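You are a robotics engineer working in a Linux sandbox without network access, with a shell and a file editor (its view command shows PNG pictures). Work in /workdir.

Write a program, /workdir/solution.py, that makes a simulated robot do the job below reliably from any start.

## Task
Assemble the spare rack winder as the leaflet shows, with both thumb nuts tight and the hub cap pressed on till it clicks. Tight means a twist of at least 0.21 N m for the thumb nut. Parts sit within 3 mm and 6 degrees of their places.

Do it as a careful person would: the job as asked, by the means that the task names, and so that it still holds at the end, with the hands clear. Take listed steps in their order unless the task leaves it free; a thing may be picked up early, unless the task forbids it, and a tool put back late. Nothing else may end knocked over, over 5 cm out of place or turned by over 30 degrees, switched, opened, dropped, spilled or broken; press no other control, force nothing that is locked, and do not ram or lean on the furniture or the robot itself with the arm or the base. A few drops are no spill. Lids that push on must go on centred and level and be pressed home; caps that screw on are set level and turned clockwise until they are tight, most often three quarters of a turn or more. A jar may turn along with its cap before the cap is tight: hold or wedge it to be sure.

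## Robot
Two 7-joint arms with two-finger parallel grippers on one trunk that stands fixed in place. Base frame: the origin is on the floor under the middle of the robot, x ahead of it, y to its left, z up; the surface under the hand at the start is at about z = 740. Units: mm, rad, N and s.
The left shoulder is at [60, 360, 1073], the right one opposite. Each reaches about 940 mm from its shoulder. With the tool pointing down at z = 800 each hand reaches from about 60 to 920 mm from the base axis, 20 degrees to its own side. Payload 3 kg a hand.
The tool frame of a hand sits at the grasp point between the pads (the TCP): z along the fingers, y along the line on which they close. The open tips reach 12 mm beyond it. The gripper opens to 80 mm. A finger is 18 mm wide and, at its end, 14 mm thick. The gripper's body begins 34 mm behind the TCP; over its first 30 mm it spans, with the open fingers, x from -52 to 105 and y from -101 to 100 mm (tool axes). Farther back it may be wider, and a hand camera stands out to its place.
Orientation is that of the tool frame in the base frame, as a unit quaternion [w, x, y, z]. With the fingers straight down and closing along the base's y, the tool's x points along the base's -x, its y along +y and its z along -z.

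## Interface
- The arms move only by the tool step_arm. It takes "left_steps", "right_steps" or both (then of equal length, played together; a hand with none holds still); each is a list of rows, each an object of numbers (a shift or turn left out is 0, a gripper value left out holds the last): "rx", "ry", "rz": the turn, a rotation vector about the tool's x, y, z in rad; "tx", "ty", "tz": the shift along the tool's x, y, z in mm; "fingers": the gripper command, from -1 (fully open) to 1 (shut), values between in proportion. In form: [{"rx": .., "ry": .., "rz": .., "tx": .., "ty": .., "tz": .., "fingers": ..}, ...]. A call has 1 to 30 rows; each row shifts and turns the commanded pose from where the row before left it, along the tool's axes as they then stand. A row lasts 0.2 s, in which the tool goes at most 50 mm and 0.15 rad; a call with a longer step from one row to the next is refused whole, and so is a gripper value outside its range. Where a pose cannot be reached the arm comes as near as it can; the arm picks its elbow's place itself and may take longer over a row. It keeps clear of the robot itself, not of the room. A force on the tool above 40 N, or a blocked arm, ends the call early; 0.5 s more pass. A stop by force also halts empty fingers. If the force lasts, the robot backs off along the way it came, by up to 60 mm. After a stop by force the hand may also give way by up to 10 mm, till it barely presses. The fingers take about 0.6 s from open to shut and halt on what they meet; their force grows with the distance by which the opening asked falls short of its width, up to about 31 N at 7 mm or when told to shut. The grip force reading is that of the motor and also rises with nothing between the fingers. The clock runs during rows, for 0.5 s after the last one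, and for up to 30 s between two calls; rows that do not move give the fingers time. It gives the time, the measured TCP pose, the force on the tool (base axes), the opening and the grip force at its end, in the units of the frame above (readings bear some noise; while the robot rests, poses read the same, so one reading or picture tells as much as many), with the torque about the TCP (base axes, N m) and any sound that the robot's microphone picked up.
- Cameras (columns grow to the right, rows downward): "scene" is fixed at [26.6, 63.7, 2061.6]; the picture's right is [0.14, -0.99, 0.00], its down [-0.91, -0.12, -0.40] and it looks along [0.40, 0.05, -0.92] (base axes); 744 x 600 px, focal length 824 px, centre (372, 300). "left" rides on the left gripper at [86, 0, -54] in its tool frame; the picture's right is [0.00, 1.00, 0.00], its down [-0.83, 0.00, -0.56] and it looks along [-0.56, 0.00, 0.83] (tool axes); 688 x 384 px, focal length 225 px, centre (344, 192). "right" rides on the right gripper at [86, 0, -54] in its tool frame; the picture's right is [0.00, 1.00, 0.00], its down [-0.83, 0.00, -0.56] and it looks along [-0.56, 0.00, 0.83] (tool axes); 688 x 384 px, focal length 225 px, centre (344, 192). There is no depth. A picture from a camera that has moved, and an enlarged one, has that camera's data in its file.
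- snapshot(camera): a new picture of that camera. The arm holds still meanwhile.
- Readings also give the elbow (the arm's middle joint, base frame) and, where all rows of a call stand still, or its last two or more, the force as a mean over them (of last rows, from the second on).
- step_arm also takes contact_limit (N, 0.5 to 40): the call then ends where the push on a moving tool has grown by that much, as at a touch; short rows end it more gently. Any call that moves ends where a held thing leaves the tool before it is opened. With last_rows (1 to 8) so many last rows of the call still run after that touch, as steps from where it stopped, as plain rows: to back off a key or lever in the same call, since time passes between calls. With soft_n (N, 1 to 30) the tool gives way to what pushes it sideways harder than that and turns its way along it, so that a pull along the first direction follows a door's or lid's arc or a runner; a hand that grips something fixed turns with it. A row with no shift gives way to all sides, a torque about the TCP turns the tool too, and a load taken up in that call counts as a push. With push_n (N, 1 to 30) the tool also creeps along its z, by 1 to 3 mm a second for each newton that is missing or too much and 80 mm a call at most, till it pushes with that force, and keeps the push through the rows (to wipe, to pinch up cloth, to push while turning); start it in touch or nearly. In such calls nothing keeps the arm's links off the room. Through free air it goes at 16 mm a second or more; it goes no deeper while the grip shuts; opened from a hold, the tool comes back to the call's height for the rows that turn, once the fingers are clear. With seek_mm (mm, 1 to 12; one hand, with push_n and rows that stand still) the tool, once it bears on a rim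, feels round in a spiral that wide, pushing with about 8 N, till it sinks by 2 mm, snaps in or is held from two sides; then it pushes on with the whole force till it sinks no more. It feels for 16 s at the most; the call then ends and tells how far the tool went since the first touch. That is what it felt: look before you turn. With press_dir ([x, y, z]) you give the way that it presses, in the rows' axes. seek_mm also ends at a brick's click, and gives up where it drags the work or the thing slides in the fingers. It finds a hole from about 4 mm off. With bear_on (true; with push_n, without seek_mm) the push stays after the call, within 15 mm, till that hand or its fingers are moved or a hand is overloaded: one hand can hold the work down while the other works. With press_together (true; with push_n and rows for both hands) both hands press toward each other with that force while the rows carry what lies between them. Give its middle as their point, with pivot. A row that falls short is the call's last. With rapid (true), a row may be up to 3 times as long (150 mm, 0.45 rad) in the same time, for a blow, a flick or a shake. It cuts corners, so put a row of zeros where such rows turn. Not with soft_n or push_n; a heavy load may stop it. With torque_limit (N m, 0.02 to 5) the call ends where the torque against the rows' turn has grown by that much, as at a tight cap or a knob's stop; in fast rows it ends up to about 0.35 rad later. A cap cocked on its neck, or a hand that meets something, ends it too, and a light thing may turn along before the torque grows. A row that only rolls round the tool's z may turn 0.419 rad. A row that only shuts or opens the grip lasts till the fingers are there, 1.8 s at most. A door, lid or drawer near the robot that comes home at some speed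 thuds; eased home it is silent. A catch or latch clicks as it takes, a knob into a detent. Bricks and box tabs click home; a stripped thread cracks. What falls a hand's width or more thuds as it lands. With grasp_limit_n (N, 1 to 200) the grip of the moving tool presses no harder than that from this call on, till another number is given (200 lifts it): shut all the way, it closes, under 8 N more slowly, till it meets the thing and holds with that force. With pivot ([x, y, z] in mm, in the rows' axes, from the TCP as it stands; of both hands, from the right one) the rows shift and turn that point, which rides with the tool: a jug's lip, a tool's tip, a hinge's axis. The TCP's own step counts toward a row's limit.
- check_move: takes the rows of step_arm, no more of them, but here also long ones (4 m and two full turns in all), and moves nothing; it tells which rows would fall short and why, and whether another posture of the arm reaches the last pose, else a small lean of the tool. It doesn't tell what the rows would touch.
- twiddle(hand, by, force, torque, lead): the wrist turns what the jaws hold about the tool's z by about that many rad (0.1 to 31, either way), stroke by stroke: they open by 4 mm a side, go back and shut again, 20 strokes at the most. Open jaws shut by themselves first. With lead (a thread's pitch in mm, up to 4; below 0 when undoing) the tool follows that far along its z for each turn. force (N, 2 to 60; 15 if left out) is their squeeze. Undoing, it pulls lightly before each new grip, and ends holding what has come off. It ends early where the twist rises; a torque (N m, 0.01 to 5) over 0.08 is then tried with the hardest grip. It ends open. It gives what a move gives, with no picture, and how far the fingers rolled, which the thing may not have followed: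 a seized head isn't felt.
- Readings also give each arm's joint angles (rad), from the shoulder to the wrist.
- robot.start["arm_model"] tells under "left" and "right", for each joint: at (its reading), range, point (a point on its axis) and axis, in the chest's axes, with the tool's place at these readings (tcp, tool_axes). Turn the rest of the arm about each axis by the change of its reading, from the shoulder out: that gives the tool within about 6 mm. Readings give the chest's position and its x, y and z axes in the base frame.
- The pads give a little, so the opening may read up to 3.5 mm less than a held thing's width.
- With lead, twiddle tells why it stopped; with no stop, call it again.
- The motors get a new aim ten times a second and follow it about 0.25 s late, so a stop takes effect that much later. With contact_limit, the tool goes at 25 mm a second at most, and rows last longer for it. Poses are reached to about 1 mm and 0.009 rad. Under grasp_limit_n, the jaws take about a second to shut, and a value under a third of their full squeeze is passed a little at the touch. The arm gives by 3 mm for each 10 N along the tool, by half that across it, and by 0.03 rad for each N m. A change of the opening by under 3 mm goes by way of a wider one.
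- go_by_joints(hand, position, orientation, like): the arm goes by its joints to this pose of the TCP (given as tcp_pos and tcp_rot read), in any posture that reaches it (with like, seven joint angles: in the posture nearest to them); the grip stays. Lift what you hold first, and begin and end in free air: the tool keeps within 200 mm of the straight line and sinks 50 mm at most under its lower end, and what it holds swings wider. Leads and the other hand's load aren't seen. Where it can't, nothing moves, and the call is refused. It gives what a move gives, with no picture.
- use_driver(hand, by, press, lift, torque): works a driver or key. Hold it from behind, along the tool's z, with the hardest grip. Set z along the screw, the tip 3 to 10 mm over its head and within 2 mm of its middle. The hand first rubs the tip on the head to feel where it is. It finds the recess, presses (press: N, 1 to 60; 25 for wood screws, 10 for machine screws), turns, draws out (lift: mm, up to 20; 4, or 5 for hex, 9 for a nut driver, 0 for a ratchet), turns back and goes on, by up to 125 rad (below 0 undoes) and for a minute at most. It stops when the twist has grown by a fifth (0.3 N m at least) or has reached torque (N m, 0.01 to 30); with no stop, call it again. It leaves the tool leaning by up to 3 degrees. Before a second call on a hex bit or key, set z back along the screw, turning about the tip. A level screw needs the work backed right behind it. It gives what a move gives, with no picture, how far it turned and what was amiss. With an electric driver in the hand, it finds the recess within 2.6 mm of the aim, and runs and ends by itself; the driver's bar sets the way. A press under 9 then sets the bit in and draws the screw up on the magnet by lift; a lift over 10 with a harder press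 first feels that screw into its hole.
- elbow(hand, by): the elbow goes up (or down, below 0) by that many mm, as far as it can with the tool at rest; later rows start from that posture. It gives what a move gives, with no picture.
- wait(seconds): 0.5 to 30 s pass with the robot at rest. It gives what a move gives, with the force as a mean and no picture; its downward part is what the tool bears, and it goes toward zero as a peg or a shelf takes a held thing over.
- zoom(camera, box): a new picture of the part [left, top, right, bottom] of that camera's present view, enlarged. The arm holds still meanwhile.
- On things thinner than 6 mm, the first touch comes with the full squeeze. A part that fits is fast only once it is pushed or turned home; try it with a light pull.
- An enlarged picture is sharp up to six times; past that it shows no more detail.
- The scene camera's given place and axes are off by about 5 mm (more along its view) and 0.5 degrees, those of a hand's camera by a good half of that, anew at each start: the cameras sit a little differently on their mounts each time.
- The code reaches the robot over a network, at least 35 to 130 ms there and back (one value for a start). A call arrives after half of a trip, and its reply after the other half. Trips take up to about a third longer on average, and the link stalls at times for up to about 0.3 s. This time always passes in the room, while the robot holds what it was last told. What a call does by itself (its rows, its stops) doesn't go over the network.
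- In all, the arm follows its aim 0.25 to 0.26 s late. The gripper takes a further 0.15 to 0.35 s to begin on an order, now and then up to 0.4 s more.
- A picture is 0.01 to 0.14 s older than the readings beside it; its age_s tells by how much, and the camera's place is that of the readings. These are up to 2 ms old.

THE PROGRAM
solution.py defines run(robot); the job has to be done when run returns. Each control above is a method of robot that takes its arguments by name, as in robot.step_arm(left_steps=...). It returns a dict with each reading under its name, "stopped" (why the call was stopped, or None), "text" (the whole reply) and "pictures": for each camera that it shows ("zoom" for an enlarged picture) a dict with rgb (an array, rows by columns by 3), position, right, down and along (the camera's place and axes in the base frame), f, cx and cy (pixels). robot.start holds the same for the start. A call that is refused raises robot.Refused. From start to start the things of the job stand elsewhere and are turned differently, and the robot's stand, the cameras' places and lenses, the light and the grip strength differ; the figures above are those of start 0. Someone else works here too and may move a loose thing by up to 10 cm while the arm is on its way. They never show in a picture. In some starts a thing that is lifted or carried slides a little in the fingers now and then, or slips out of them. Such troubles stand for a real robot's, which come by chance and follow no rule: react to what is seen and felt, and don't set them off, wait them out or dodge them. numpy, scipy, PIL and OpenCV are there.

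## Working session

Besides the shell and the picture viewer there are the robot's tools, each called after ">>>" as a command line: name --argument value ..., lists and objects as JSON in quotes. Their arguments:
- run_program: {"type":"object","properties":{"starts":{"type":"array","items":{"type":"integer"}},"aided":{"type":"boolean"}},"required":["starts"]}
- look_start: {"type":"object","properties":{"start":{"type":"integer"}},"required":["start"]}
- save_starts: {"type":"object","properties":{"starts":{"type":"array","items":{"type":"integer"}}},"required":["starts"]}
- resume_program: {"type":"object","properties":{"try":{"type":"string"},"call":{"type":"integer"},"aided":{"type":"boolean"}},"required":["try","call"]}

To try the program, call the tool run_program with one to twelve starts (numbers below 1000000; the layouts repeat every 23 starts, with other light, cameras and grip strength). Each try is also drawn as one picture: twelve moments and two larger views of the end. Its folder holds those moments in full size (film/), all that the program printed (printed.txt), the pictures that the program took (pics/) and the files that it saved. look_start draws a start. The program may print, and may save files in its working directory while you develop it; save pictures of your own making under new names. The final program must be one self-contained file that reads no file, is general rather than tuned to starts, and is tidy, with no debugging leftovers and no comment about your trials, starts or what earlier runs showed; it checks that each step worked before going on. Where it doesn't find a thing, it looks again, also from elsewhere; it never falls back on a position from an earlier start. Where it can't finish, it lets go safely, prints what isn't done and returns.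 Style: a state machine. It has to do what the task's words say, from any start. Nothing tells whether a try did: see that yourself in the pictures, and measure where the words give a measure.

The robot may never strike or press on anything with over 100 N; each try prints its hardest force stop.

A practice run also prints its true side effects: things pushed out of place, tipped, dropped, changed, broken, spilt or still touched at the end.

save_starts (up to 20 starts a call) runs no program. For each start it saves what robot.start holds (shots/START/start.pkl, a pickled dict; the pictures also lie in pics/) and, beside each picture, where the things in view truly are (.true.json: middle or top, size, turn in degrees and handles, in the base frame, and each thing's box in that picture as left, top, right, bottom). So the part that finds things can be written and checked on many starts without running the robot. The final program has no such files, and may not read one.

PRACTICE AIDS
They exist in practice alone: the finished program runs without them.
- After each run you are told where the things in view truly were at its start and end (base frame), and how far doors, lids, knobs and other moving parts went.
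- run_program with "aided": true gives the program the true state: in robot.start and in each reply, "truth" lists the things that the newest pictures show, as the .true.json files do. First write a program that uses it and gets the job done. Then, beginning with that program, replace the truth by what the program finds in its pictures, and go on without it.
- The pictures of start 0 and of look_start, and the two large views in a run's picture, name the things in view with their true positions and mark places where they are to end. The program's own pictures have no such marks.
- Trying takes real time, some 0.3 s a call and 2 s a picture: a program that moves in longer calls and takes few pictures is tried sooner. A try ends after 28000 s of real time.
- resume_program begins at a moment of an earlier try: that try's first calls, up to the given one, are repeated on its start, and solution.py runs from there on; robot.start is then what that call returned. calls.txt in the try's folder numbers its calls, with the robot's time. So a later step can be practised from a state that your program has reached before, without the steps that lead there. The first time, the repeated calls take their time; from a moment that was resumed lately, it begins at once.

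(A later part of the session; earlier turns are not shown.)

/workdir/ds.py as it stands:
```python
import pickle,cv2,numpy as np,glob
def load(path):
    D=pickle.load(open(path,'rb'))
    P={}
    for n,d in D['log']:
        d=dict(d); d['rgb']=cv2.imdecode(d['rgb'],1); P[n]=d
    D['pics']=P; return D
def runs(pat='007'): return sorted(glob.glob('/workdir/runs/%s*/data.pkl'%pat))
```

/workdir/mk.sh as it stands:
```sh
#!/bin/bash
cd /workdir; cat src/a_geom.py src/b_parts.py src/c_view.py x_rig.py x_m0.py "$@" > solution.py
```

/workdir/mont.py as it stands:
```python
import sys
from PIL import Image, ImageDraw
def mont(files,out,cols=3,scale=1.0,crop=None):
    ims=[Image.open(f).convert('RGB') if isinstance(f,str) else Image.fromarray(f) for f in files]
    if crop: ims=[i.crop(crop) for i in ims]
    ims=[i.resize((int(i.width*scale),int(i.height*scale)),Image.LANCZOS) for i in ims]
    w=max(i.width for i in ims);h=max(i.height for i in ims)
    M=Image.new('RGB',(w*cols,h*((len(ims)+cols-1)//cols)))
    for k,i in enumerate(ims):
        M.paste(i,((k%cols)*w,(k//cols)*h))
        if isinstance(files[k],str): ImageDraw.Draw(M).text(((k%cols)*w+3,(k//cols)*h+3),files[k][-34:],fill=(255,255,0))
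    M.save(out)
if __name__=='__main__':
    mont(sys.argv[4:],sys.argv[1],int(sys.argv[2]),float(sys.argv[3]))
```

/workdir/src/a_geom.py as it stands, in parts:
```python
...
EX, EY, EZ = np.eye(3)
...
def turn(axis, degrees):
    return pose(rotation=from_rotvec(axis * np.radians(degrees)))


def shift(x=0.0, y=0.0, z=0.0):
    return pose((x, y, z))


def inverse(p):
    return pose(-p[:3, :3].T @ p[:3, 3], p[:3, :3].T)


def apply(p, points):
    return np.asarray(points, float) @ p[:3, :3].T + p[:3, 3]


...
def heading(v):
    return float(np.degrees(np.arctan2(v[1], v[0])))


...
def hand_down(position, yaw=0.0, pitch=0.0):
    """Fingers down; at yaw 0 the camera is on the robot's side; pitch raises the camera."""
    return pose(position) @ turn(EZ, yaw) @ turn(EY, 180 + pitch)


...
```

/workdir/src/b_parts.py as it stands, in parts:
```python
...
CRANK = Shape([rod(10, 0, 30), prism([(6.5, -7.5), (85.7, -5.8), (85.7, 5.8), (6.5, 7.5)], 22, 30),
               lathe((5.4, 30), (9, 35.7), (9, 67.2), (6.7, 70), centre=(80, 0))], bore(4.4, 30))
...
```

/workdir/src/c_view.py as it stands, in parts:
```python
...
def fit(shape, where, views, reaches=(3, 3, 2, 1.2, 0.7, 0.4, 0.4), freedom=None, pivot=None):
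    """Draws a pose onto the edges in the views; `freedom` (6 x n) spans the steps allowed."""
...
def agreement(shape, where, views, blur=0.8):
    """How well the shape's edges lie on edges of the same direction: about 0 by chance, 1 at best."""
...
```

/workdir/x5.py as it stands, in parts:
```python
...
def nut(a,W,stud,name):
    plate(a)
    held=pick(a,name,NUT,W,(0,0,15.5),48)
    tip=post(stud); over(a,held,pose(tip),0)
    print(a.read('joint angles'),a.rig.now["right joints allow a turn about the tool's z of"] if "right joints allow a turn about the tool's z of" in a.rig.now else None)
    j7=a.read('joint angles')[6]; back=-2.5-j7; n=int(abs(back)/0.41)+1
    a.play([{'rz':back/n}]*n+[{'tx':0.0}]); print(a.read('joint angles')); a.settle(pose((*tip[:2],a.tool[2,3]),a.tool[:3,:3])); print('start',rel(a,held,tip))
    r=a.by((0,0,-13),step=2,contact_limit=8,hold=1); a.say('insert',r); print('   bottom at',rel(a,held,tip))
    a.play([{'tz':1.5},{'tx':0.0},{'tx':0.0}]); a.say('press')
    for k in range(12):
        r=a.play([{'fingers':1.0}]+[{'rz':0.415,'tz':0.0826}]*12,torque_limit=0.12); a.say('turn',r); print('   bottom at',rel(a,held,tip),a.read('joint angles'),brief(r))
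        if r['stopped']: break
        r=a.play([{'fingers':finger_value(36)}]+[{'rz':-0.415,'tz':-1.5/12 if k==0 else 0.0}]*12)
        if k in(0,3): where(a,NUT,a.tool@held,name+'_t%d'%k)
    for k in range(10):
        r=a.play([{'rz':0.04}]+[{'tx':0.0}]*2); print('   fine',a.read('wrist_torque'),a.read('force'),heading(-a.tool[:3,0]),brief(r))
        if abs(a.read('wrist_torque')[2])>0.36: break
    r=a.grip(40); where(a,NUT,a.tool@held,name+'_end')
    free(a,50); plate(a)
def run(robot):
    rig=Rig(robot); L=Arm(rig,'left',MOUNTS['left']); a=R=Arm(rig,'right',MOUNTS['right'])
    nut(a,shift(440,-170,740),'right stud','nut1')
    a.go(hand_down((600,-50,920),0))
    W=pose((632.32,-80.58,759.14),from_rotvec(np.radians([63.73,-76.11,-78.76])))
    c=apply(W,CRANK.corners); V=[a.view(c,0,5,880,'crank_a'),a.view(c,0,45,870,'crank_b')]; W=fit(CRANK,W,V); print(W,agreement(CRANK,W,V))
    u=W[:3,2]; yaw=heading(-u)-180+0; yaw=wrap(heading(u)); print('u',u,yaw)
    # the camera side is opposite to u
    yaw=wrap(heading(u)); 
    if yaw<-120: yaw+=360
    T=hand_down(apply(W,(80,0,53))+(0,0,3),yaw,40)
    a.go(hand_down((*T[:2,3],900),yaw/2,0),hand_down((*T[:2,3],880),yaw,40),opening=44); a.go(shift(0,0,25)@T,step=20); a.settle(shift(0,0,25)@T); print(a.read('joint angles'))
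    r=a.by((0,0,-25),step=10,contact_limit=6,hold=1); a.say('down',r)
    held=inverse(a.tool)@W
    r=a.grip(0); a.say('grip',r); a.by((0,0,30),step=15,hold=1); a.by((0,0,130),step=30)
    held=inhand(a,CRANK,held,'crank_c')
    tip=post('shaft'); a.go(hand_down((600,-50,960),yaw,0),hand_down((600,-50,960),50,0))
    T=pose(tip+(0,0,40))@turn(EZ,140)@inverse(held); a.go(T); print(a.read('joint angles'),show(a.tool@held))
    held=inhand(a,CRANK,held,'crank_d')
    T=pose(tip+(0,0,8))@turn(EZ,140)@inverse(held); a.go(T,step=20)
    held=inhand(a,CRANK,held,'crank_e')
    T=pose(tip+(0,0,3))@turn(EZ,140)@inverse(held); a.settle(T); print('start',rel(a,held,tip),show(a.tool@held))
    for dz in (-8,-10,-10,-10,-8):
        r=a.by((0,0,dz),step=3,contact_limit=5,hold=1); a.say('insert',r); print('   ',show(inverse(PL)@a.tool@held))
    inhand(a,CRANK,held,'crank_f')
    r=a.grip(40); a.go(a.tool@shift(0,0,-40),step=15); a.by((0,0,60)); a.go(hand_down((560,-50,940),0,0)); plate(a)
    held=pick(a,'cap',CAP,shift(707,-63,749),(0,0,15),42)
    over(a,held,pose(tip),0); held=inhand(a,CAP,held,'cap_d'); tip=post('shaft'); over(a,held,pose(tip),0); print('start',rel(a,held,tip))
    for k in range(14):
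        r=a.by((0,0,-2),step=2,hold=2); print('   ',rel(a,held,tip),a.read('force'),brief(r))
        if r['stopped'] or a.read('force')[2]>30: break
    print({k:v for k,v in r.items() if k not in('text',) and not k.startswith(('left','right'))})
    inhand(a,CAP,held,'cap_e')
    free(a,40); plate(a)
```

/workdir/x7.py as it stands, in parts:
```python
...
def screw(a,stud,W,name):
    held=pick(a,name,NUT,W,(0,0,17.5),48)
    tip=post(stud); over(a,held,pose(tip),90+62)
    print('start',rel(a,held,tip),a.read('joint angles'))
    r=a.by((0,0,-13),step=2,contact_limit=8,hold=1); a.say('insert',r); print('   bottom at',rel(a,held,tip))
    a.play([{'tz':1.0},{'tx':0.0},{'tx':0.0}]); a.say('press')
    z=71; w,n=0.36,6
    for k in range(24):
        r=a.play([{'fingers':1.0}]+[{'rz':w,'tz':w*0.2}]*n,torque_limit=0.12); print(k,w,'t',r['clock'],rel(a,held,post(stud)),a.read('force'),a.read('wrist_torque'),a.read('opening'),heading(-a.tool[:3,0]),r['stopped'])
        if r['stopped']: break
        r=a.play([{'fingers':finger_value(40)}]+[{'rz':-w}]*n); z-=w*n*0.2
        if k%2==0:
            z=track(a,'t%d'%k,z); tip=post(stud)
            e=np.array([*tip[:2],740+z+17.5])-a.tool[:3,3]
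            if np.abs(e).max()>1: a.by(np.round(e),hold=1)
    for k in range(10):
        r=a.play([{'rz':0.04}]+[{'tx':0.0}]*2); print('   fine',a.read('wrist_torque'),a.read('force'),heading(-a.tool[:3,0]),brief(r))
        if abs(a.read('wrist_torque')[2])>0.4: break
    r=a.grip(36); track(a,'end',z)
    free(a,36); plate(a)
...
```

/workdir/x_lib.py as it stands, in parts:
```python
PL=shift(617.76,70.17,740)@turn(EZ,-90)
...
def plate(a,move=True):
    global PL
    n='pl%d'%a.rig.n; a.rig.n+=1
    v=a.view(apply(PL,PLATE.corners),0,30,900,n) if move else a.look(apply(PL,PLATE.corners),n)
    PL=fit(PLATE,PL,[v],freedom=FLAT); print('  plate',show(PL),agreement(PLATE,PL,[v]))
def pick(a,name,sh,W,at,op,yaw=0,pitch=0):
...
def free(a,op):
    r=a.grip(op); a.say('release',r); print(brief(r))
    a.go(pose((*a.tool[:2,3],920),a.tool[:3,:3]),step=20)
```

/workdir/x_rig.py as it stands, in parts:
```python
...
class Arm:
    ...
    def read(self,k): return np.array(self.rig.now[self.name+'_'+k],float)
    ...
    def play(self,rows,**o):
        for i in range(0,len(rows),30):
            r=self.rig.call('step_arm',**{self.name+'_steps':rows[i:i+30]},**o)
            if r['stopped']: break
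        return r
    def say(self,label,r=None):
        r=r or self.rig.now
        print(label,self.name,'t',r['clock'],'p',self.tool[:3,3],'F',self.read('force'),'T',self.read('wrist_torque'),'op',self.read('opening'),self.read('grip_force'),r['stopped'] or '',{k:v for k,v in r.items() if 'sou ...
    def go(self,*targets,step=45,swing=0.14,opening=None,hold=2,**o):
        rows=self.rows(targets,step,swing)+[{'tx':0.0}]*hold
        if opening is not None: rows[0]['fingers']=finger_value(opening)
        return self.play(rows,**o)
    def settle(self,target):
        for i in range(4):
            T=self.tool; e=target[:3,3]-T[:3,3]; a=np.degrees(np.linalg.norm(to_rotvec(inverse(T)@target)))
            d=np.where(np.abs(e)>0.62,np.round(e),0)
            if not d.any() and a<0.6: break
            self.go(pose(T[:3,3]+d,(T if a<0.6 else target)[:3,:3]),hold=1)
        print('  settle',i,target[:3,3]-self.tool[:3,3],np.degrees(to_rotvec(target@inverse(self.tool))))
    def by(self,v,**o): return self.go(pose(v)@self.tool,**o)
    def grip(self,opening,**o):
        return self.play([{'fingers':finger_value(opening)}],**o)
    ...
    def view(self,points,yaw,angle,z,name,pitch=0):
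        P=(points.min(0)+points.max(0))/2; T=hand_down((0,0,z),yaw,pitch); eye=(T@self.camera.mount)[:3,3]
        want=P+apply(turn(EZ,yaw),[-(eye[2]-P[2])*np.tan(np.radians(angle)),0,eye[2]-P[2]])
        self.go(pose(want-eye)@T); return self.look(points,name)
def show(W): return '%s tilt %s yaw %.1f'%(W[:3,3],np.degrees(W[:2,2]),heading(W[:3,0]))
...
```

```bash
cd /workdir; sed 's/the force on the tool changed.*/LIMIT/' runs/014_start0/printed.txt | grep -v settle | cut -c1-200 | head -40; tail -2 runs/014_start0/calls.txt
```

```text
  plate [617.57  70.2  740.  ] tilt [0. 0.] yaw -90.0 0.5063441510525041
===== nut1
found [ 440.04 -169.67  740.31] tilt [-0.58 -0.57] yaw -1.0 0.6066133993889257
down right t 413.0 p [ 438.3 -168.9  756.4] F [-0.6 -0.1 -0.5] T [ 0.01 -0.02 -0.01] op 47.8 0.0  {}
grip right t 414.7 p [ 439.1 -168.8  756.7] F [-0.3  0.5  0.3] T [-0.01 -0.02  0.  ] op 25.6 30.4  {}
lift right t 417.5 p [ 439.4 -171.2  919.2] F [0.6 0.1 0.2] T [0.02 0.04 0.02] op 25.6 30.7  {}
in hand [-1.31  0.48 -0.17] tilt [0.43 0.93] yaw -0.6 0.4711306911865234
start [ 0.07  1.05 79.52] [ 0.2   0.71  0.42  1.74 -0.4   0.78 -1.84]
insert right t 430.5 p [617.9  -1.9 828.2] F [-0.6 -0.3  1.3] T [-0.01  0.   -0.02] op 25.6 31.7 stopped in row 8 (right hand): LIMIT
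   bottom at [ 0.07  0.25 71.92]
press right t 431.7 p [617.9  -1.9 828.2] F [-0.1 -0.3  2. ] T [-0.04  0.02 -0.03] op 25.6 31.1  {}
0 0.36 t 433.7 [ 0.31 -0.17 70.63] [-3.5 -1.8  0.9] [ 0.22  0.15 -0.05] 25.6 28.238395770017735 None
    stud moved [0.52 0.36 0.  ] yaw -89.9 0.79 nut [72.3  -0.18 70.74] 0.72
1 0.36 t 439.9 [ 0.49  0.07 71.93] [ 2.4 -0.2  0.3] [ 0.07 -0.04 -0.05] 25.6 28.35072081203543 None
2 0.36 t 444.6 [ 0.4  -0.26 70.93] [-0.3  0.9 -0.4] [0.06 0.01 0.  ] 24.9 28.239549626376895 None
    stud moved [0.4  1.23 0.  ] yaw -89.5 0.77 nut [72.42 -0.3  69.91] 0.72
3 0.36 t 450.1 [ 0.65 -1.11 70.83] [-0.8 -0.7  3.2] [0.06 0.01 0.01] 26.1 28.602164664511836 None
4 0.36 t 454.8 [ 0.52 -1.02 70.03] [2.6 0.5 1.6] [ 0.02 -0.03  0.03] 26.3 28.37938054692579 None
    stud moved [ 0.28 -0.35  0.  ] yaw -89.8 0.78 nut [72.61 -0.27 68.79] 0.71
5 0.36 t 460.7 [ 0.37 -0.58 68.83] [0.2 0.8 0.2] [0.03 0.02 0.  ] 27.4 28.489477853578716 None
6 0.36 t 466.3 [ 0.72 -0.34 68.93] [3.2 0.2 0.8] [ 0.15  0.09 -0.01] 26.8 28.128421748175583 None
    stud moved [0.48 0.01 0.  ] yaw -89.8 0.77 nut [72.39 -0.2  67.9 ] 0.73
7 0.36 t 471.6 [ 0.05 -0.3  68.03] [3.3 0.2 0.1] [ 0.13  0.16 -0.04] 25.5 27.877600464481052 None
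8 0.36 t 476.6 [-0.15 -0.7  67.53] [-0.7 -0.3  2.2] [-0.01  0.   -0.03] 25.5 28.489047444340457 None
    stud moved [-0.04 -0.11  0.  ] yaw -89.8 0.77 nut [72.32 -0.14 66.96] 0.74
9 0.36 t 482.8 [ 0.95  0.03 67.43] [-1.2 -1.   0.6] [0.1  0.09 0.01] 25.8 28.12855776384444 None
10 0.36 t 487.6 [-0.27 -0.61 66.33] [-1.6  0.3  0. ] [ 0.06 -0.01  0.05] 26.6 28.378210688545757 None
    stud moved [-0.24  0.45  0.  ] yaw -89.6 0.77 nut [72.33 -0.19 66.23] 0.72
11 0.36 t 493.9 [-0.04 -1.23 67.63] [-0.4 -1.2 -0.5] [0.2  0.09 0.  ] 27.4 28.35027939241593 None
12 0.36 t 498.7 [ 0.1  -1.35 66.73] [-2.8 -3.9  1.5] [ 0.    0.16 -0.01] 25.4 27.877222435082142 None
    stud moved [ 0.24 -0.37  0.  ] yaw -89.4 0.78 nut [72.49 -0.25 65.44] 0.73
13 0.36 t 505.4 [ 0.57 -0.54 64.43] [-1.   0.9  0.5] [ 0.05  0.   -0.04] 25.5 28.378546526600577 None
14 0.36 t 510.1 [ 0.05 -0.75 63.23] [-3.3 -1.7  1.8] [0.06 0.08 0.01] 26.7 28.017373548163945 None
    stud moved [-0.05 -0.46  0.  ] yaw -89.6 0.76 nut [72.45 -0.29 64.53] 0.71
15 0.36 t 516.4 [ 0.9   0.11 65.13] [ 0.6 -1.1  0. ] [ 0.25  0.12 -0.03] 27.3 28.239687953684342 None
16 0.36 t 521.3 [ 1.09  0.34 64.73] [-0.2 -0.7  0.8] [-0.04 -0.06 -0.03] 27.0 28.239675825233736 None
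    stud moved [0.21 0.64 0.  ] yaw -89.5 0.78 nut [72.54 -0.36 63.65] 0.72
17 0.36 t 526.0 [-0.29 -0.16 64.42] [-0.4  1.3 -0.2] [-0.08 -0.11  0.09] 25.7 102.17747200993115 stopped in row 5 (right hand): the torque grew by the amount asked; the commanded pose is now the measu
   fine [0.11 0.02 0.09] [-0.5 -1.2 -0.5] 100.22556959048738 []
   fine [ 0.03 -0.01  0.12] [-0.2 -0.8  1.8] 97.86452865157258 []
374 546.8 s step_arm
375 546.9 s zoom
```

```bash
cd /workdir && python3 - <<'E'
s=open('x5.py').read()
i=s.index('def run(robot)')
s=s[i:].replace("    nut(a,shift(440,-170,740),'right stud','nut1')\n","    plate(a)\n")
s=s.replace("+(0,0,3),yaw,40)","+(0,0,6),yaw,40)")
s=s.replace("    held=pick(a,'cap'","""    W=PL@shift(25,0,63.3)@turn(EZ,230); v=a.view(apply(W,CRANK.corners),0,35,920,'crank_g'); W=fit(CRANK,W,[v]); print('crank',show(inverse(PL)@W),agreement(CRANK,W,[v]))
    T=hand_down(apply(W,(0,0,31)),heading(W[:3,0])); a.go(hand_down((*T[:2,3],920),70),shift(0,0,60)@T,opening=34); a.go(shift(0,0,20)@T); a.settle(shift(0,0,20)@T); r=a.by((0,0,-20),step=5,contact_limit=6); a.say('hub',r)
    a.grip(0); a.say('grip'); d=np.radians(heading(W[:3,0])+50); r=a.play([{'rz':d/14}]*14+[{'tx':0.0}],torque_limit=0.3); a.say('turned',r); free(a,32)
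    W=PL@shift(25,0,63.3)@turn(EZ,40); v=a.view(apply(W,CRANK.corners),0,35,920,'crank_h'); W=fit(CRANK,W,[v]); print('crank',show(inverse(PL)@W),agreement(CRANK,W,[v])); plate(a)
    held=pick(a,'cap'""")
s=s.replace("a.by((0,0,-2),step=2,hold=2)","a.by((0,0,-2 if k<5 else -1),step=2,hold=2)").replace("range(14)","range(24)")
open('x8.py','w').write(s)
E
./mk.sh x_lib.py x8.py
```

```text
(no output)
```

>>> resume_program --try "010_start0" --call 286

```text
start 0: the program ran to its end; ended at 542 s after 107 calls; force stops 2, the hardest at 47 N; side effects: none; picture: runs/016_start0/film.png
truly, at the start (base frame, mm): wire drum middle [583.0, 420.0, 756.0], turned -90.0 degrees; wire drum middle [462.0, 91.0, 747.0], turned -70.0 degrees; large gear middle [438.0, 378.0, 749.0], turned 172.0 degrees; ratchet wheel middle [485.0, 225.0, 753.0], turned -115.0 degrees; small gear middle [667.0, 339.0, 759.0], turned 50.0 degrees; pawl middle [710.0, 68.0, 750.0], turned -88.0 degrees; spacer sleeve middle [500.0, -20.0, 764.0], turned 40.0 degrees; spacer sleeve middle [489.0, -82.0, 764.0], turned -28.0 degrees; cover plate middle [713.0, -190.0, 761.0], turned -90.0 degrees; crank handle middle [590.0, -113.0, 758.0], turned -101.0 degrees; thumb nut middle [773.0, 84.0, 747.0], turned 169.0 degrees; thumb nut middle [440.0, -170.0, 747.0], turned -66.0 degrees; hub cap middle [707.0, -63.0, 757.0], turned 68.0 degrees; beige parts board middle [643.0, -190.0, 755.0], turned -90.0 degrees; green parts board middle [643.0, 330.0, 744.0], turned -90.0 degrees; winder wall plate middle [618.0, 70.0, 792.0], turned -90.0 degrees
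truly, at the end (base frame, mm): wire drum middle [618.0, 90.0, 769.0], turned -62.0 degrees; wire drum middle [617.0, 90.0, 755.0], turned -41.0 degrees; large gear middle [618.0, 90.0, 785.0], turned -159.0 degrees; ratchet wheel middle [423.0, 210.0, 753.0], turned -108.0 degrees; small gear middle [617.0, 45.0, 758.0], turned 50.0 degrees; pawl middle [591.0, 30.0, 758.0], turned -114.0 degrees; spacer sleeve middle [616.0, -1.0, 772.0], turned 127.0 degrees; spacer sleeve middle [619.0, 143.0, 772.0], turned 67.0 degrees; cover plate middle [616.0, 71.0, 799.0], turned -91.0 degrees; crank handle middle [639.0, 12.0, 838.0], turned -57.0 degrees; thumb nut middle [773.0, 84.0, 747.0], turned 169.0 degrees; hub cap middle [617.0, 45.0, 842.0], turned 67.0 degrees; winder wall plate middle [617.0, 70.0, 792.0], turned -91.0 degrees; winder leaflet middle [910.0, 62.0, 873.0], turned -88.0 degrees; green parts board middle [643.0, 330.0, 744.0], turned -90.0 degrees; beige parts board middle [643.0, -190.0, 755.0], turned -90.0 degrees
  [  0.88   0.39 104.83] [-0.6  0.3  0.3] ['stops so far: 2, the hardest at 47 N']
    [  1.04   0.52 104.43] [1.9 0.2 3.2] ['stops so far: 2, the hardest at 47 N']
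    [  1.41   1.02 104.23] [-2.  -0.1  6.9] ['stops so far: 2, the hardest at 47 N']
    [  1.94   1.45 104.03] [-0.3 -1.2 10.1] ['stops so far: 2, the hardest at 47 N']
    [  2.31   1.71 104.23] [ 1.1  0.7 10.7] ['stops so far: 2, the hardest at 47 N']
    [  2.64   1.78 103.93] [ 1.4 -1.7 12.8] ['stops so far: 2, the hardest at 47 N']
    [  2.67   1.91 103.83] [ 2.3 -1.3 15.1] ['stops so far: 2, the hardest at 47 N']
    [  3.44   1.71 102.93] [ 0.7 -0.7 14.6] ['stops so far: 2, the hardest at 47 N']
    [ 1.55  0.55 97.53] [ 0.7 -1.4  3.6] ['stops so far: 2, the hardest at 47 N']
    [ 1.31  0.35 95.43] [-1.5 -2.8  7.3] ['stops so far: 2, the hardest at 47 N']
    [ 1.31  0.35 95.33] [-1.5 -3.6 10.7] ['stops so far: 2, the hardest at 47 N']
    [ 1.24  0.48 95.13] [-3.1 -3.3 11.9] ['stops so far: 2, the hardest at 47 N']
    [ 1.04  0.58 94.93] [-3.4 -4.7 13.6] ['stops so far: 2, the hardest at 47 N']
    [ 0.74  0.58 94.83] [-3.1 -4.8 13.3] ['stops so far: 2, the hardest at 47 N']
    [ 0.51  0.65 94.43] [-6.8 -6.5 16.3] ['stops so far: 2, the hardest at 47 N']
    [ 0.41  0.75 93.93] [-7.2 -7.4 17. ] ['stops so far: 2, the hardest at 47 N']
    [ 0.01  0.78 93.13] [-6.8 -5.5 17.9] ['heard: snap', 'stops so far: 2, the hardest at 47 N']
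    [ 0.01  0.78 93.13] [-8.  -7.8 20.4] ['stops so far: 2, the hardest at 47 N']
    [ 0.01  0.78 93.13] [-8.2 -7.1 22.3] ['stops so far: 2, the hardest at 47 N']
    [ 0.41  0.81 92.23] [-8.6 -5.5 23.3] ['stops so far: 2, the hardest at 47 N']
    [ 0.37  0.81 92.23] [-6.  -5.9 23.7] ['stops so far: 2, the hardest at 47 N']
    [ 0.47  0.91 92.13] [-7.3 -6.4 24.3] ['stops so far: 2, the hardest at 47 N']
    [ 0.57  0.91 91.73] [-7.5 -5.9 26.1] ['stops so far: 2, the hardest at 47 N']
    [ 0.57  0.81 91.83] [-7.  -6.8 26.5] ['stops so far: 2, the hardest at 47 N']
{'stopped': None, 'clock': 536.7, 'chest position': [-0.6, -0.2, 1072.9], 'chest axes': [[1.0, 0.0, 0.0007], [0.0, 1.0, 0.0002], [-0.0007, -0.0002, 1.0]], 'stops so far': '2, the hardest at 47 N', 'pictures': {}}
in hand [0.57 0.03 1.14] tilt [3.37 0.04] yaw 0.0 0.5485613425327571
release right t 539.0 p [617.2  45.2 847.5] F [ 0.   0.4 -0.4] T [-0.01 -0.02  0.  ] op 39.5 0.1  {}
['stops so far: 2, the hardest at 47 N']
  plate [616.97  70.16 740.  ] tilt [0. 0.] yaw -91.0 0.43399574785859824
```

```bash
cd /workdir; sed 's/the force on the tool changed.*/LIMIT/' runs/016_start0/printed.txt | grep -v settle | cut -c1-200 | head -45; tail -2 runs/016_start0/calls.txt
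```

```text
  plate [617.57  70.2  740.  ] tilt [0. 0.] yaw -90.0 0.5063441510525041
[[ -0.2   -0.01  -0.98 632.72]
 [ -0.98  -0.01   0.2  -80.98]
 [ -0.01   1.    -0.   759.19]
 [  0.     0.     0.     1.  ]] 0.7076743985078072
u [-0.98  0.2  -0.  ] 168.55923849954468
[ 0.2   0.51  0.2   2.24 -2.04  0.49 -0.65]
down right t 416.1 p [ 565.5 -148.7  764.3] F [-0.6  0.2  0.7] T [-0.03 -0.02 -0.03] op 43.6 0.1  {}
grip right t 417.8 p [ 565.3 -148.9  764.3] F [ 0.2  0.  -0.1] T [0.   0.01 0.02] op 17.1 31.2  {}
in hand [-0.8  -0.06  0.53] tilt [0.07 0.14] yaw 0.2 0.7564228259251157
[ 0.26  0.53  0.52  2.23  0.1  -0.41 -0.4 ] [619.01  44.03 883.35] tilt [-0.01  0.31] yaw 140.0
in hand [ 0.03 -0.36 -0.24] tilt [0.03 1.26] yaw -0.2 0.7688648163842374
in hand [-0.05 -0.09 -0.08] tilt [-0.03  0.37] yaw -0.2 0.7549342223981222
start [ -0.21  -0.46 106.45] [617.37  44.74 846.45] tilt [-0.25 -0.28] yaw 139.6
insert right t 434.4 p [552.4  92.7 890.2] F [ 1.8 -0.6  0.3] T [ 0.04 -0.08  0.15] op 17.1 30.6  {}
    [24.65  0.23 97.8 ] tilt [ 0.33 -0.33] yaw -130.1
insert right t 436.0 p [552.3  92.4 880. ] F [ 1.6 -0.5 -0.7] T [-0.02  0.05  0.  ] op 17.1 30.6  {}
    [24.95  0.13 87.6 ] tilt [ 0.33 -0.33] yaw -130.1
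insert right t 437.6 p [552.7  92.  870.4] F [-0.2 -0.4 -0.3] T [ 0.04 -0.02  0.03] op 17.1 30.6  {}
    [25.49  0.36 77.91] tilt [ 0.35 -0.27] yaw -130.3
insert right t 439.2 p [552.5  92.1 860.7] F [-0.4  0.5  1. ] T [-0.1  -0.12  0.02] op 17.1 30.9  {}
    [25.51  0.41 68.63] tilt [ 0.19 -0.51] yaw -130.2
insert right t 440.4 p [552.3  92.6 859.7] F [-0.3  0.2  1.2] T [-0.02 -0.06  0.04] op 17.1 31.1 stopped in row 3 (right hand): LIMIT
    [25.07  0.31 67.82] tilt [ 0.05 -0.58] yaw -130.2
in hand [-0.48 -0.33  1.19] tilt [0.71 0.29] yaw 0.0 0.7026879128352166
  plate [617.7   70.32 740.  ] tilt [0. 0.] yaw -90.0 0.4145457970148367
crank [24.51  1.09 64.76] tilt [ 1.34 -2.4 ] yaw -131.0 0.265165379900994
hub right t 463.2 p [616.   44.8 835.5] F [-0.8  0.2 -0.8] T [0.   0.01 0.01] op 34.1 0.0  {}
grip right t 464.4 p [616.5  44.6 834.9] F [-1.8  1.9 -0.2] T [0.02 0.03 0.01] op 19.5 30.9  {}
turned right t 468.0 p [617.2  44.1 835.3] F [ 3.8 -0.8  1.1] T [ 0.   -0.11 -0.01] op 19.5 30.5  {}
release right t 469.7 p [616.2  44.8 835.3] F [ 0.2 -0.6 -0.6] T [-0.04 -0.01 -0.04] op 32.4 0.1  {}
[]
crank [25.25 -0.43 63.1 ] tilt [1.79 1.01] yaw 42.1 0.6578833852639495
  plate [617.6   69.77 740.  ] tilt [0. 0.] yaw -90.3 0.47232491530404425
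===== cap
found [707.   -62.78 749.52] tilt [0.36 0.94] yaw -0.3 0.8985846268389698
down right t 490.9 p [706.3 -63.2 765.3] F [-0.7 -0.2 -0.4] T [-0.03  0.    0.02] op 42.5 0.0  {}
grip right t 492.6 p [706.3 -63.3 765.3] F [0.6 0.  0.6] T [ 0.03 -0.01 -0.03] op 19.5 30.5  {}
lift right t 495.4 p [708.7 -62.  920.5] F [ 0.7 -0.1 -0.6] T [-0.01  0.   -0.02] op 19.5 30.9  {}
in hand [ 0.67 -0.56 -0.02] tilt [-1.56 -1.  ] yaw 0.2 0.6469080804673991
in hand [-0.21  0.06  0.15] tilt [ 0.02 -0.21] yaw -0.2 0.677984742304542
start [ -0.22   0.19 106.93]
    [  0.88   0.39 104.83] [-0.6  0.3  0.3] ['stops so far: 2, the hardest at 47 N']
    [  1.04   0.52 104.43] [1.9 0.2 3.2] ['stops so far: 2, the hardest at 47 N']
    [  1.41   1.02 104.23] [-2.  -0.1  6.9] ['stops so far: 2, the hardest at 47 N']
392 541.9 s step_arm
393 542.0 s zoom
```

```bash
cd /workdir; ls; wc -l src/*.py x_*.py dev.py; cat src/a_geom.py src/b_parts.py
```

```text
cams0.pkl
cams0b.pkl
dev.py
ds.py
e1.py
e2.py
e3.py
e4.py
g1.py
g2.py
g3.py
g4.py
lib0.py
mk.sh
mont.py
pics
runs
shots
solution.py
src
start0
t1.py
t2.py
t3.py
t4.py
t5.py
tr.py
v
x1.py
x2.py
x3.py
x4.py
x5.py
x6.py
x7.py
x8.py
x_lib.py
x_m0.py
x_rig.py
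  193 src/a_geom.py
   51 src/b_parts.py
  158 src/c_view.py
   34 x_lib.py
    1 x_m0.py
   69 x_rig.py
   66 dev.py
  572 total
import itertools

import cv2
import numpy as np
from scipy import ndimage
from scipy.spatial import ConvexHull
from scipy.spatial.transform import Rotation

# --------------------------------------------------------------------------
# Poses (4 x 4 matrices, mm; angles in degrees unless a rotation vector)
# --------------------------------------------------------------------------

EX, EY, EZ = np.eye(3)


def unit(v):
    return v / np.maximum(np.linalg.norm(v, axis=-1, keepdims=True), 1e-9)


def pose(position=(0, 0, 0), rotation=None):
    out = np.eye(4)
    out[:3, 3] = position
    if rotation is not None:
        out[:3, :3] = rotation
    return out


def from_rotvec(v):
    return cv2.Rodrigues(np.array(v, float))[0]


def to_rotvec(rotation):
    return Rotation.from_matrix(rotation[:3, :3]).as_rotvec()


def turn(axis, degrees):
    return pose(rotation=from_rotvec(axis * np.radians(degrees)))


def shift(x=0.0, y=0.0, z=0.0):
    return pose((x, y, z))


def inverse(p):
    return pose(-p[:3, :3].T @ p[:3, 3], p[:3, :3].T)


def apply(p, points):
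    return np.asarray(points, float) @ p[:3, :3].T + p[:3, 3]


def angle_between(a, b):
    return float(np.degrees(np.arccos(np.clip(unit(a) @ unit(b), -1, 1))))


def heading(v):
    return float(np.degrees(np.arctan2(v[1], v[0])))


def wrap(degrees, period=360.0):
    return (degrees + period / 2) % period - period / 2


def swing(a, b):
    """The smallest rotation that takes direction a to direction b."""
    axis = np.cross(a, b)
    if np.linalg.norm(axis) < 1e-9:
        axis = np.cross(a, EX if abs(a[0]) < 0.9 else EY)
    return turn(unit(axis), angle_between(a, b))


def about(point, rotation):
    """A rotation about a point."""
    return pose(point) @ rotation @ pose(-np.asarray(point, float))


def hand_down(position, yaw=0.0, pitch=0.0):
    """Fingers down; at yaw 0 the camera is on the robot's side; pitch raises the camera."""
    return pose(position) @ turn(EZ, yaw) @ turn(EY, 180 + pitch)


# --------------------------------------------------------------------------
# Shapes
# --------------------------------------------------------------------------

def polar(radii, degrees, centre=(0, 0)):
    a = np.radians(degrees)
    return np.stack([radii * np.cos(a), radii * np.sin(a)], 1) + centre


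def circle(radius, centre=(0, 0), count=36):
    return polar(radius, np.arange(count) * 360 / count, centre)


def toothed(count, profile):
    """An outline that repeats the profile's (share of the pitch, radius) corners."""
    share, radius = np.array(profile, float).T
    return polar(np.tile(radius, count), ((np.arange(count)[:, None] + share) * 360 / count).ravel())


def oblong(x0, x1, y0, y1, radius=0.0):
    corners = [(x1 - radius, y1 - radius), (x0 + radius, y1 - radius),
               (x0 + radius, y0 + radius), (x1 - radius, y0 + radius)]
    if not radius:
        return np.array(corners, float)
    return np.vstack([polar(radius, 90 * k + np.linspace(0, 90, 7), c) for k, c in enumerate(corners)])


def at_height(outline, z):
    return np.column_stack([outline, np.full(len(outline), float(z))])


class Solid:
    """A body lofted through (outline, height) rings; `core` is a convex outline inside it."""

    def __init__(self, *rings, core=None):
        self.rings = np.array([at_height(outline, z) for outline, z in rings])
        self.corners = self.rings.reshape(-1, 3)
        inner = self.corners if core is None else np.vstack([at_height(core, rings[k][1]) for k in (0, -1)])
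        self.planes = np.unique(ConvexHull(inner).equations.round(4), axis=0)

    def edges(self):
        """Each edge as start, end and the normals of the two faces that meet in it."""
        lo, ahead = self.rings, np.roll(self.rings, -1, 1)
        sides = unit(np.cross(ahead[:-1] - lo[:-1], lo[1:] - lo[:-1]))
        lid = np.broadcast_to(EZ, sides[:1].shape)
        faces = np.concatenate([-lid, sides, lid])
        around = (lo, ahead, faces[:-1], faces[1:])
        upward = (lo[:-1], lo[1:], np.roll(sides, 1, 1), sides)
        return [np.vstack([a.reshape(-1, 3), b.reshape(-1, 3)]) for a, b in zip(around, upward)]


def prism(outline, z0, z1, core=None):
    return Solid((outline, z0), (outline, z1), core=core)


def lathe(*profile, centre=(0, 0)):
    return Solid(*[(circle(radius, centre), z) for radius, z in profile])


def rod(radius, z0, z1, centre=(0, 0)):
    return lathe((radius, z0), (radius, z1), centre=centre)


class Shape:
    """Solids, and outlines drawn on their level faces as (outline, height, +1 on top or -1 below)."""

    def __init__(self, solids, marks=(), spacing=1.2):
        self.solids = solids
        self.corners = np.vstack([s.corners for s in solids])
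        self.centre = (self.corners.min(0) + self.corners.max(0)) / 2
        self.radius = np.linalg.norm(self.corners - self.centre, axis=1).max()
        edges = [s.edges() for s in solids]
        for outline, z, side in marks:
            ring = at_height(outline, z)
            normal = np.broadcast_to(side * EZ, ring.shape)
            edges.append([ring, np.roll(ring, -1, 0), normal, normal])
        start, end, n1, n2 = (np.vstack(column) for column in zip(*edges))
        length = np.linalg.norm(end - start, axis=1)
        count = np.maximum(1, np.round(length / spacing)).astype(int)
        edge = np.repeat(np.arange(len(start)), count)
        along = np.concatenate([(np.arange(n) + 0.5) / n for n in count])
        bend = (n1 * n2).sum(1)
        points = start[edge] + along[:, None] * (end - start)[edge]
        keep = np.ones(len(points), bool)
        for s in solids:
            keep &= (points @ s.planes[:, :3].T + s.planes[:, 3]).max(1) > -0.1
        edge, self.points = edge[keep], points[keep]
        self.tangents = unit(end - start)[edge]
        self.n1, self.n2 = n1[edge], n2[edge]
        self.sharp = ((bend < 0.8) | (np.abs(n1[:, 2]) + np.abs(n2[:, 2]) == 2))[edge]
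        self.weights = (length / count / spacing)[edge]

    def hides(self, points, eye):
        """Which of the points (own axes) lie behind this shape as seen from the eye."""
        hidden = np.zeros(len(points), bool)
        for s in self.solids:
            outside = points @ s.planes[:, :3].T + (s.planes[:, 3] + 0.15)
            rate = (eye - points) @ s.planes[:, :3].T
            t = -outside / np.where(np.abs(rate) < 1e-9, 1e-9, rate)
            enter = np.where(rate < 0, t, 0).max(1)
            leave = np.where(rate >= 0, t, 1).min(1)
            hidden |= np.maximum(enter, 0) < leave
        return hidden

    def visible(self, eye):
        """Indices of the edge points that show from the eye (own axes), and which are outlines."""
        sight = unit(eye - self.points)
        f1, f2 = (self.n1 * sight).sum(1), (self.n2 * sight).sum(1)
        outline = (f1 > 0) != (f2 > 0)
        index = np.flatnonzero(outline | (self.sharp & (f1 > 0)))
        index = index[~self.hides(self.points[index], eye)]
        return index, outline[index]
# --------------------------------------------------------------------------
# The winder. Each part has its origin under its bore, with z up the bore.
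# --------------------------------------------------------------------------

TABLE = 740.0
PLATE_TOP = 8.0
# Posts on the wall plate: x, y, radius, height of the tip.
POSTS = {"left stud": (-72, 0, 3.9, 76.5), "axle": (-20, 0, 3.9, 65.2), "shaft": (25, 0, 3.9, 104),
         "right stud": (72, 0, 3.9, 76.5), "pin": (50, -30, 2.6, 29), "stop": (31, -36.4, 3, 16.5)}


def box(x0, x1, y0, y1, z0, z1):
    return prism(oblong(x0, x1, y0, y1), z0, z1)


def bore(radius, height, x=0.0):
    return [(circle(radius, (x, 0), 24), 0, -1), (circle(radius, (x, 0), 24), height, 1)]


def wheel(teeth, profile, height):
    return prism(toothed(teeth, profile), 0, height, core=circle(min(r for _, r in profile)))


PLATE = Shape(
    [prism(oblong(-104.7, 104.7, -49.9, 49.9, 12), 1.5, PLATE_TOP)]
    + [lathe((r, PLATE_TOP), (r, top - 1), (r - 1, top), centre=(x, y)) for x, y, r, top in POSTS.values()],
    [(circle(2.5, (92 * a, 37 * b), 18), PLATE_TOP, 1) for a in (-1, 1) for b in (-1, 1)]
    + [(oblong(-75.2, -15, -47, -34.7), PLATE_TOP, 1)], spacing=2)
RATCHET = Shape([wheel(12, [(0, 16), (0.06, 12.6)], 10), rod(7.9, 10, 26)], bore(4.4, 26), spacing=0.8)
PAWL = Shape([rod(6.95, 0, 19.8), prism([(4, -4.7), (27.7, -1.3), (24.1, 3), (4, 5.2)], 0.5, 8.8)],
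             bore(3.3, 19.8), spacing=0.8)
DRUM = Shape([rod(27, 0.3, 1.8), rod(26.2, 1.8, 12), rod(27, 12, 13.7)], bore(4.4, 13.7))
LARGE_GEAR = Shape([wheel(46, [(-0.27, 32.3), (-0.09, 35.3), (0.09, 35.3), (0.27, 32.3)], 8), rod(12, 8, 18.6)],
                   bore(4.3, 18.6), spacing=1.5)
SMALL_GEAR = Shape([wheel(14, [(-0.32, 9.9), (-0.11, 12.8), (0.11, 12.8), (0.32, 9.9)], 20)], bore(4.4, 20))
SLEEVE = Shape([rod(8.9, 0, 47.3)], bore(4.5, 47.3))
COVER = Shape([box(-86, 86, -22, 22, 0, 7.9)],
              [ring for x in (-72, -20, 25, 72) for ring in bore(4.9, 7.9, x)]
              + [(np.array([(-55, 2.4 * s), (-35, 2.4 * s), (-45, 14.3 * s)]), 7.9, 1) for s in (1, -1)])
NUT = Shape([rod(8, 0, 5), rod(13.55, 5, 15)], bore(4.2, 15), spacing=0.8)
CRANK = Shape([rod(10, 0, 30), prism([(6.5, -7.5), (85.7, -5.8), (85.7, 5.8), (6.5, 7.5)], 22, 30),
               lathe((5.4, 30), (9, 35.7), (9, 67.2), (6.7, 70), centre=(80, 0))], bore(4.4, 30))
CAP = Shape([lathe((10.4, 0), (10.4, 12.8), (6.3, 15), (1, 16))], bore(4.4, 16)[:1], spacing=0.8)

# One finger, from the face of its pad outward along y.
FINGER = Shape([box(-9.5, 9.5, -0.5, 15, -10, 12.5), box(-11, 11, 11, 27, -40, -21),
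                Solid((oblong(-11, 11, 15, 27), -27), (oblong(-9.5, 9.5, 8, 15), -10))], spacing=50)


def fingers(tool, opening):
    return [(FINGER, tool @ turn(EZ, a) @ shift(0, opening / 2, 0)) for a in (0, 180)]
```

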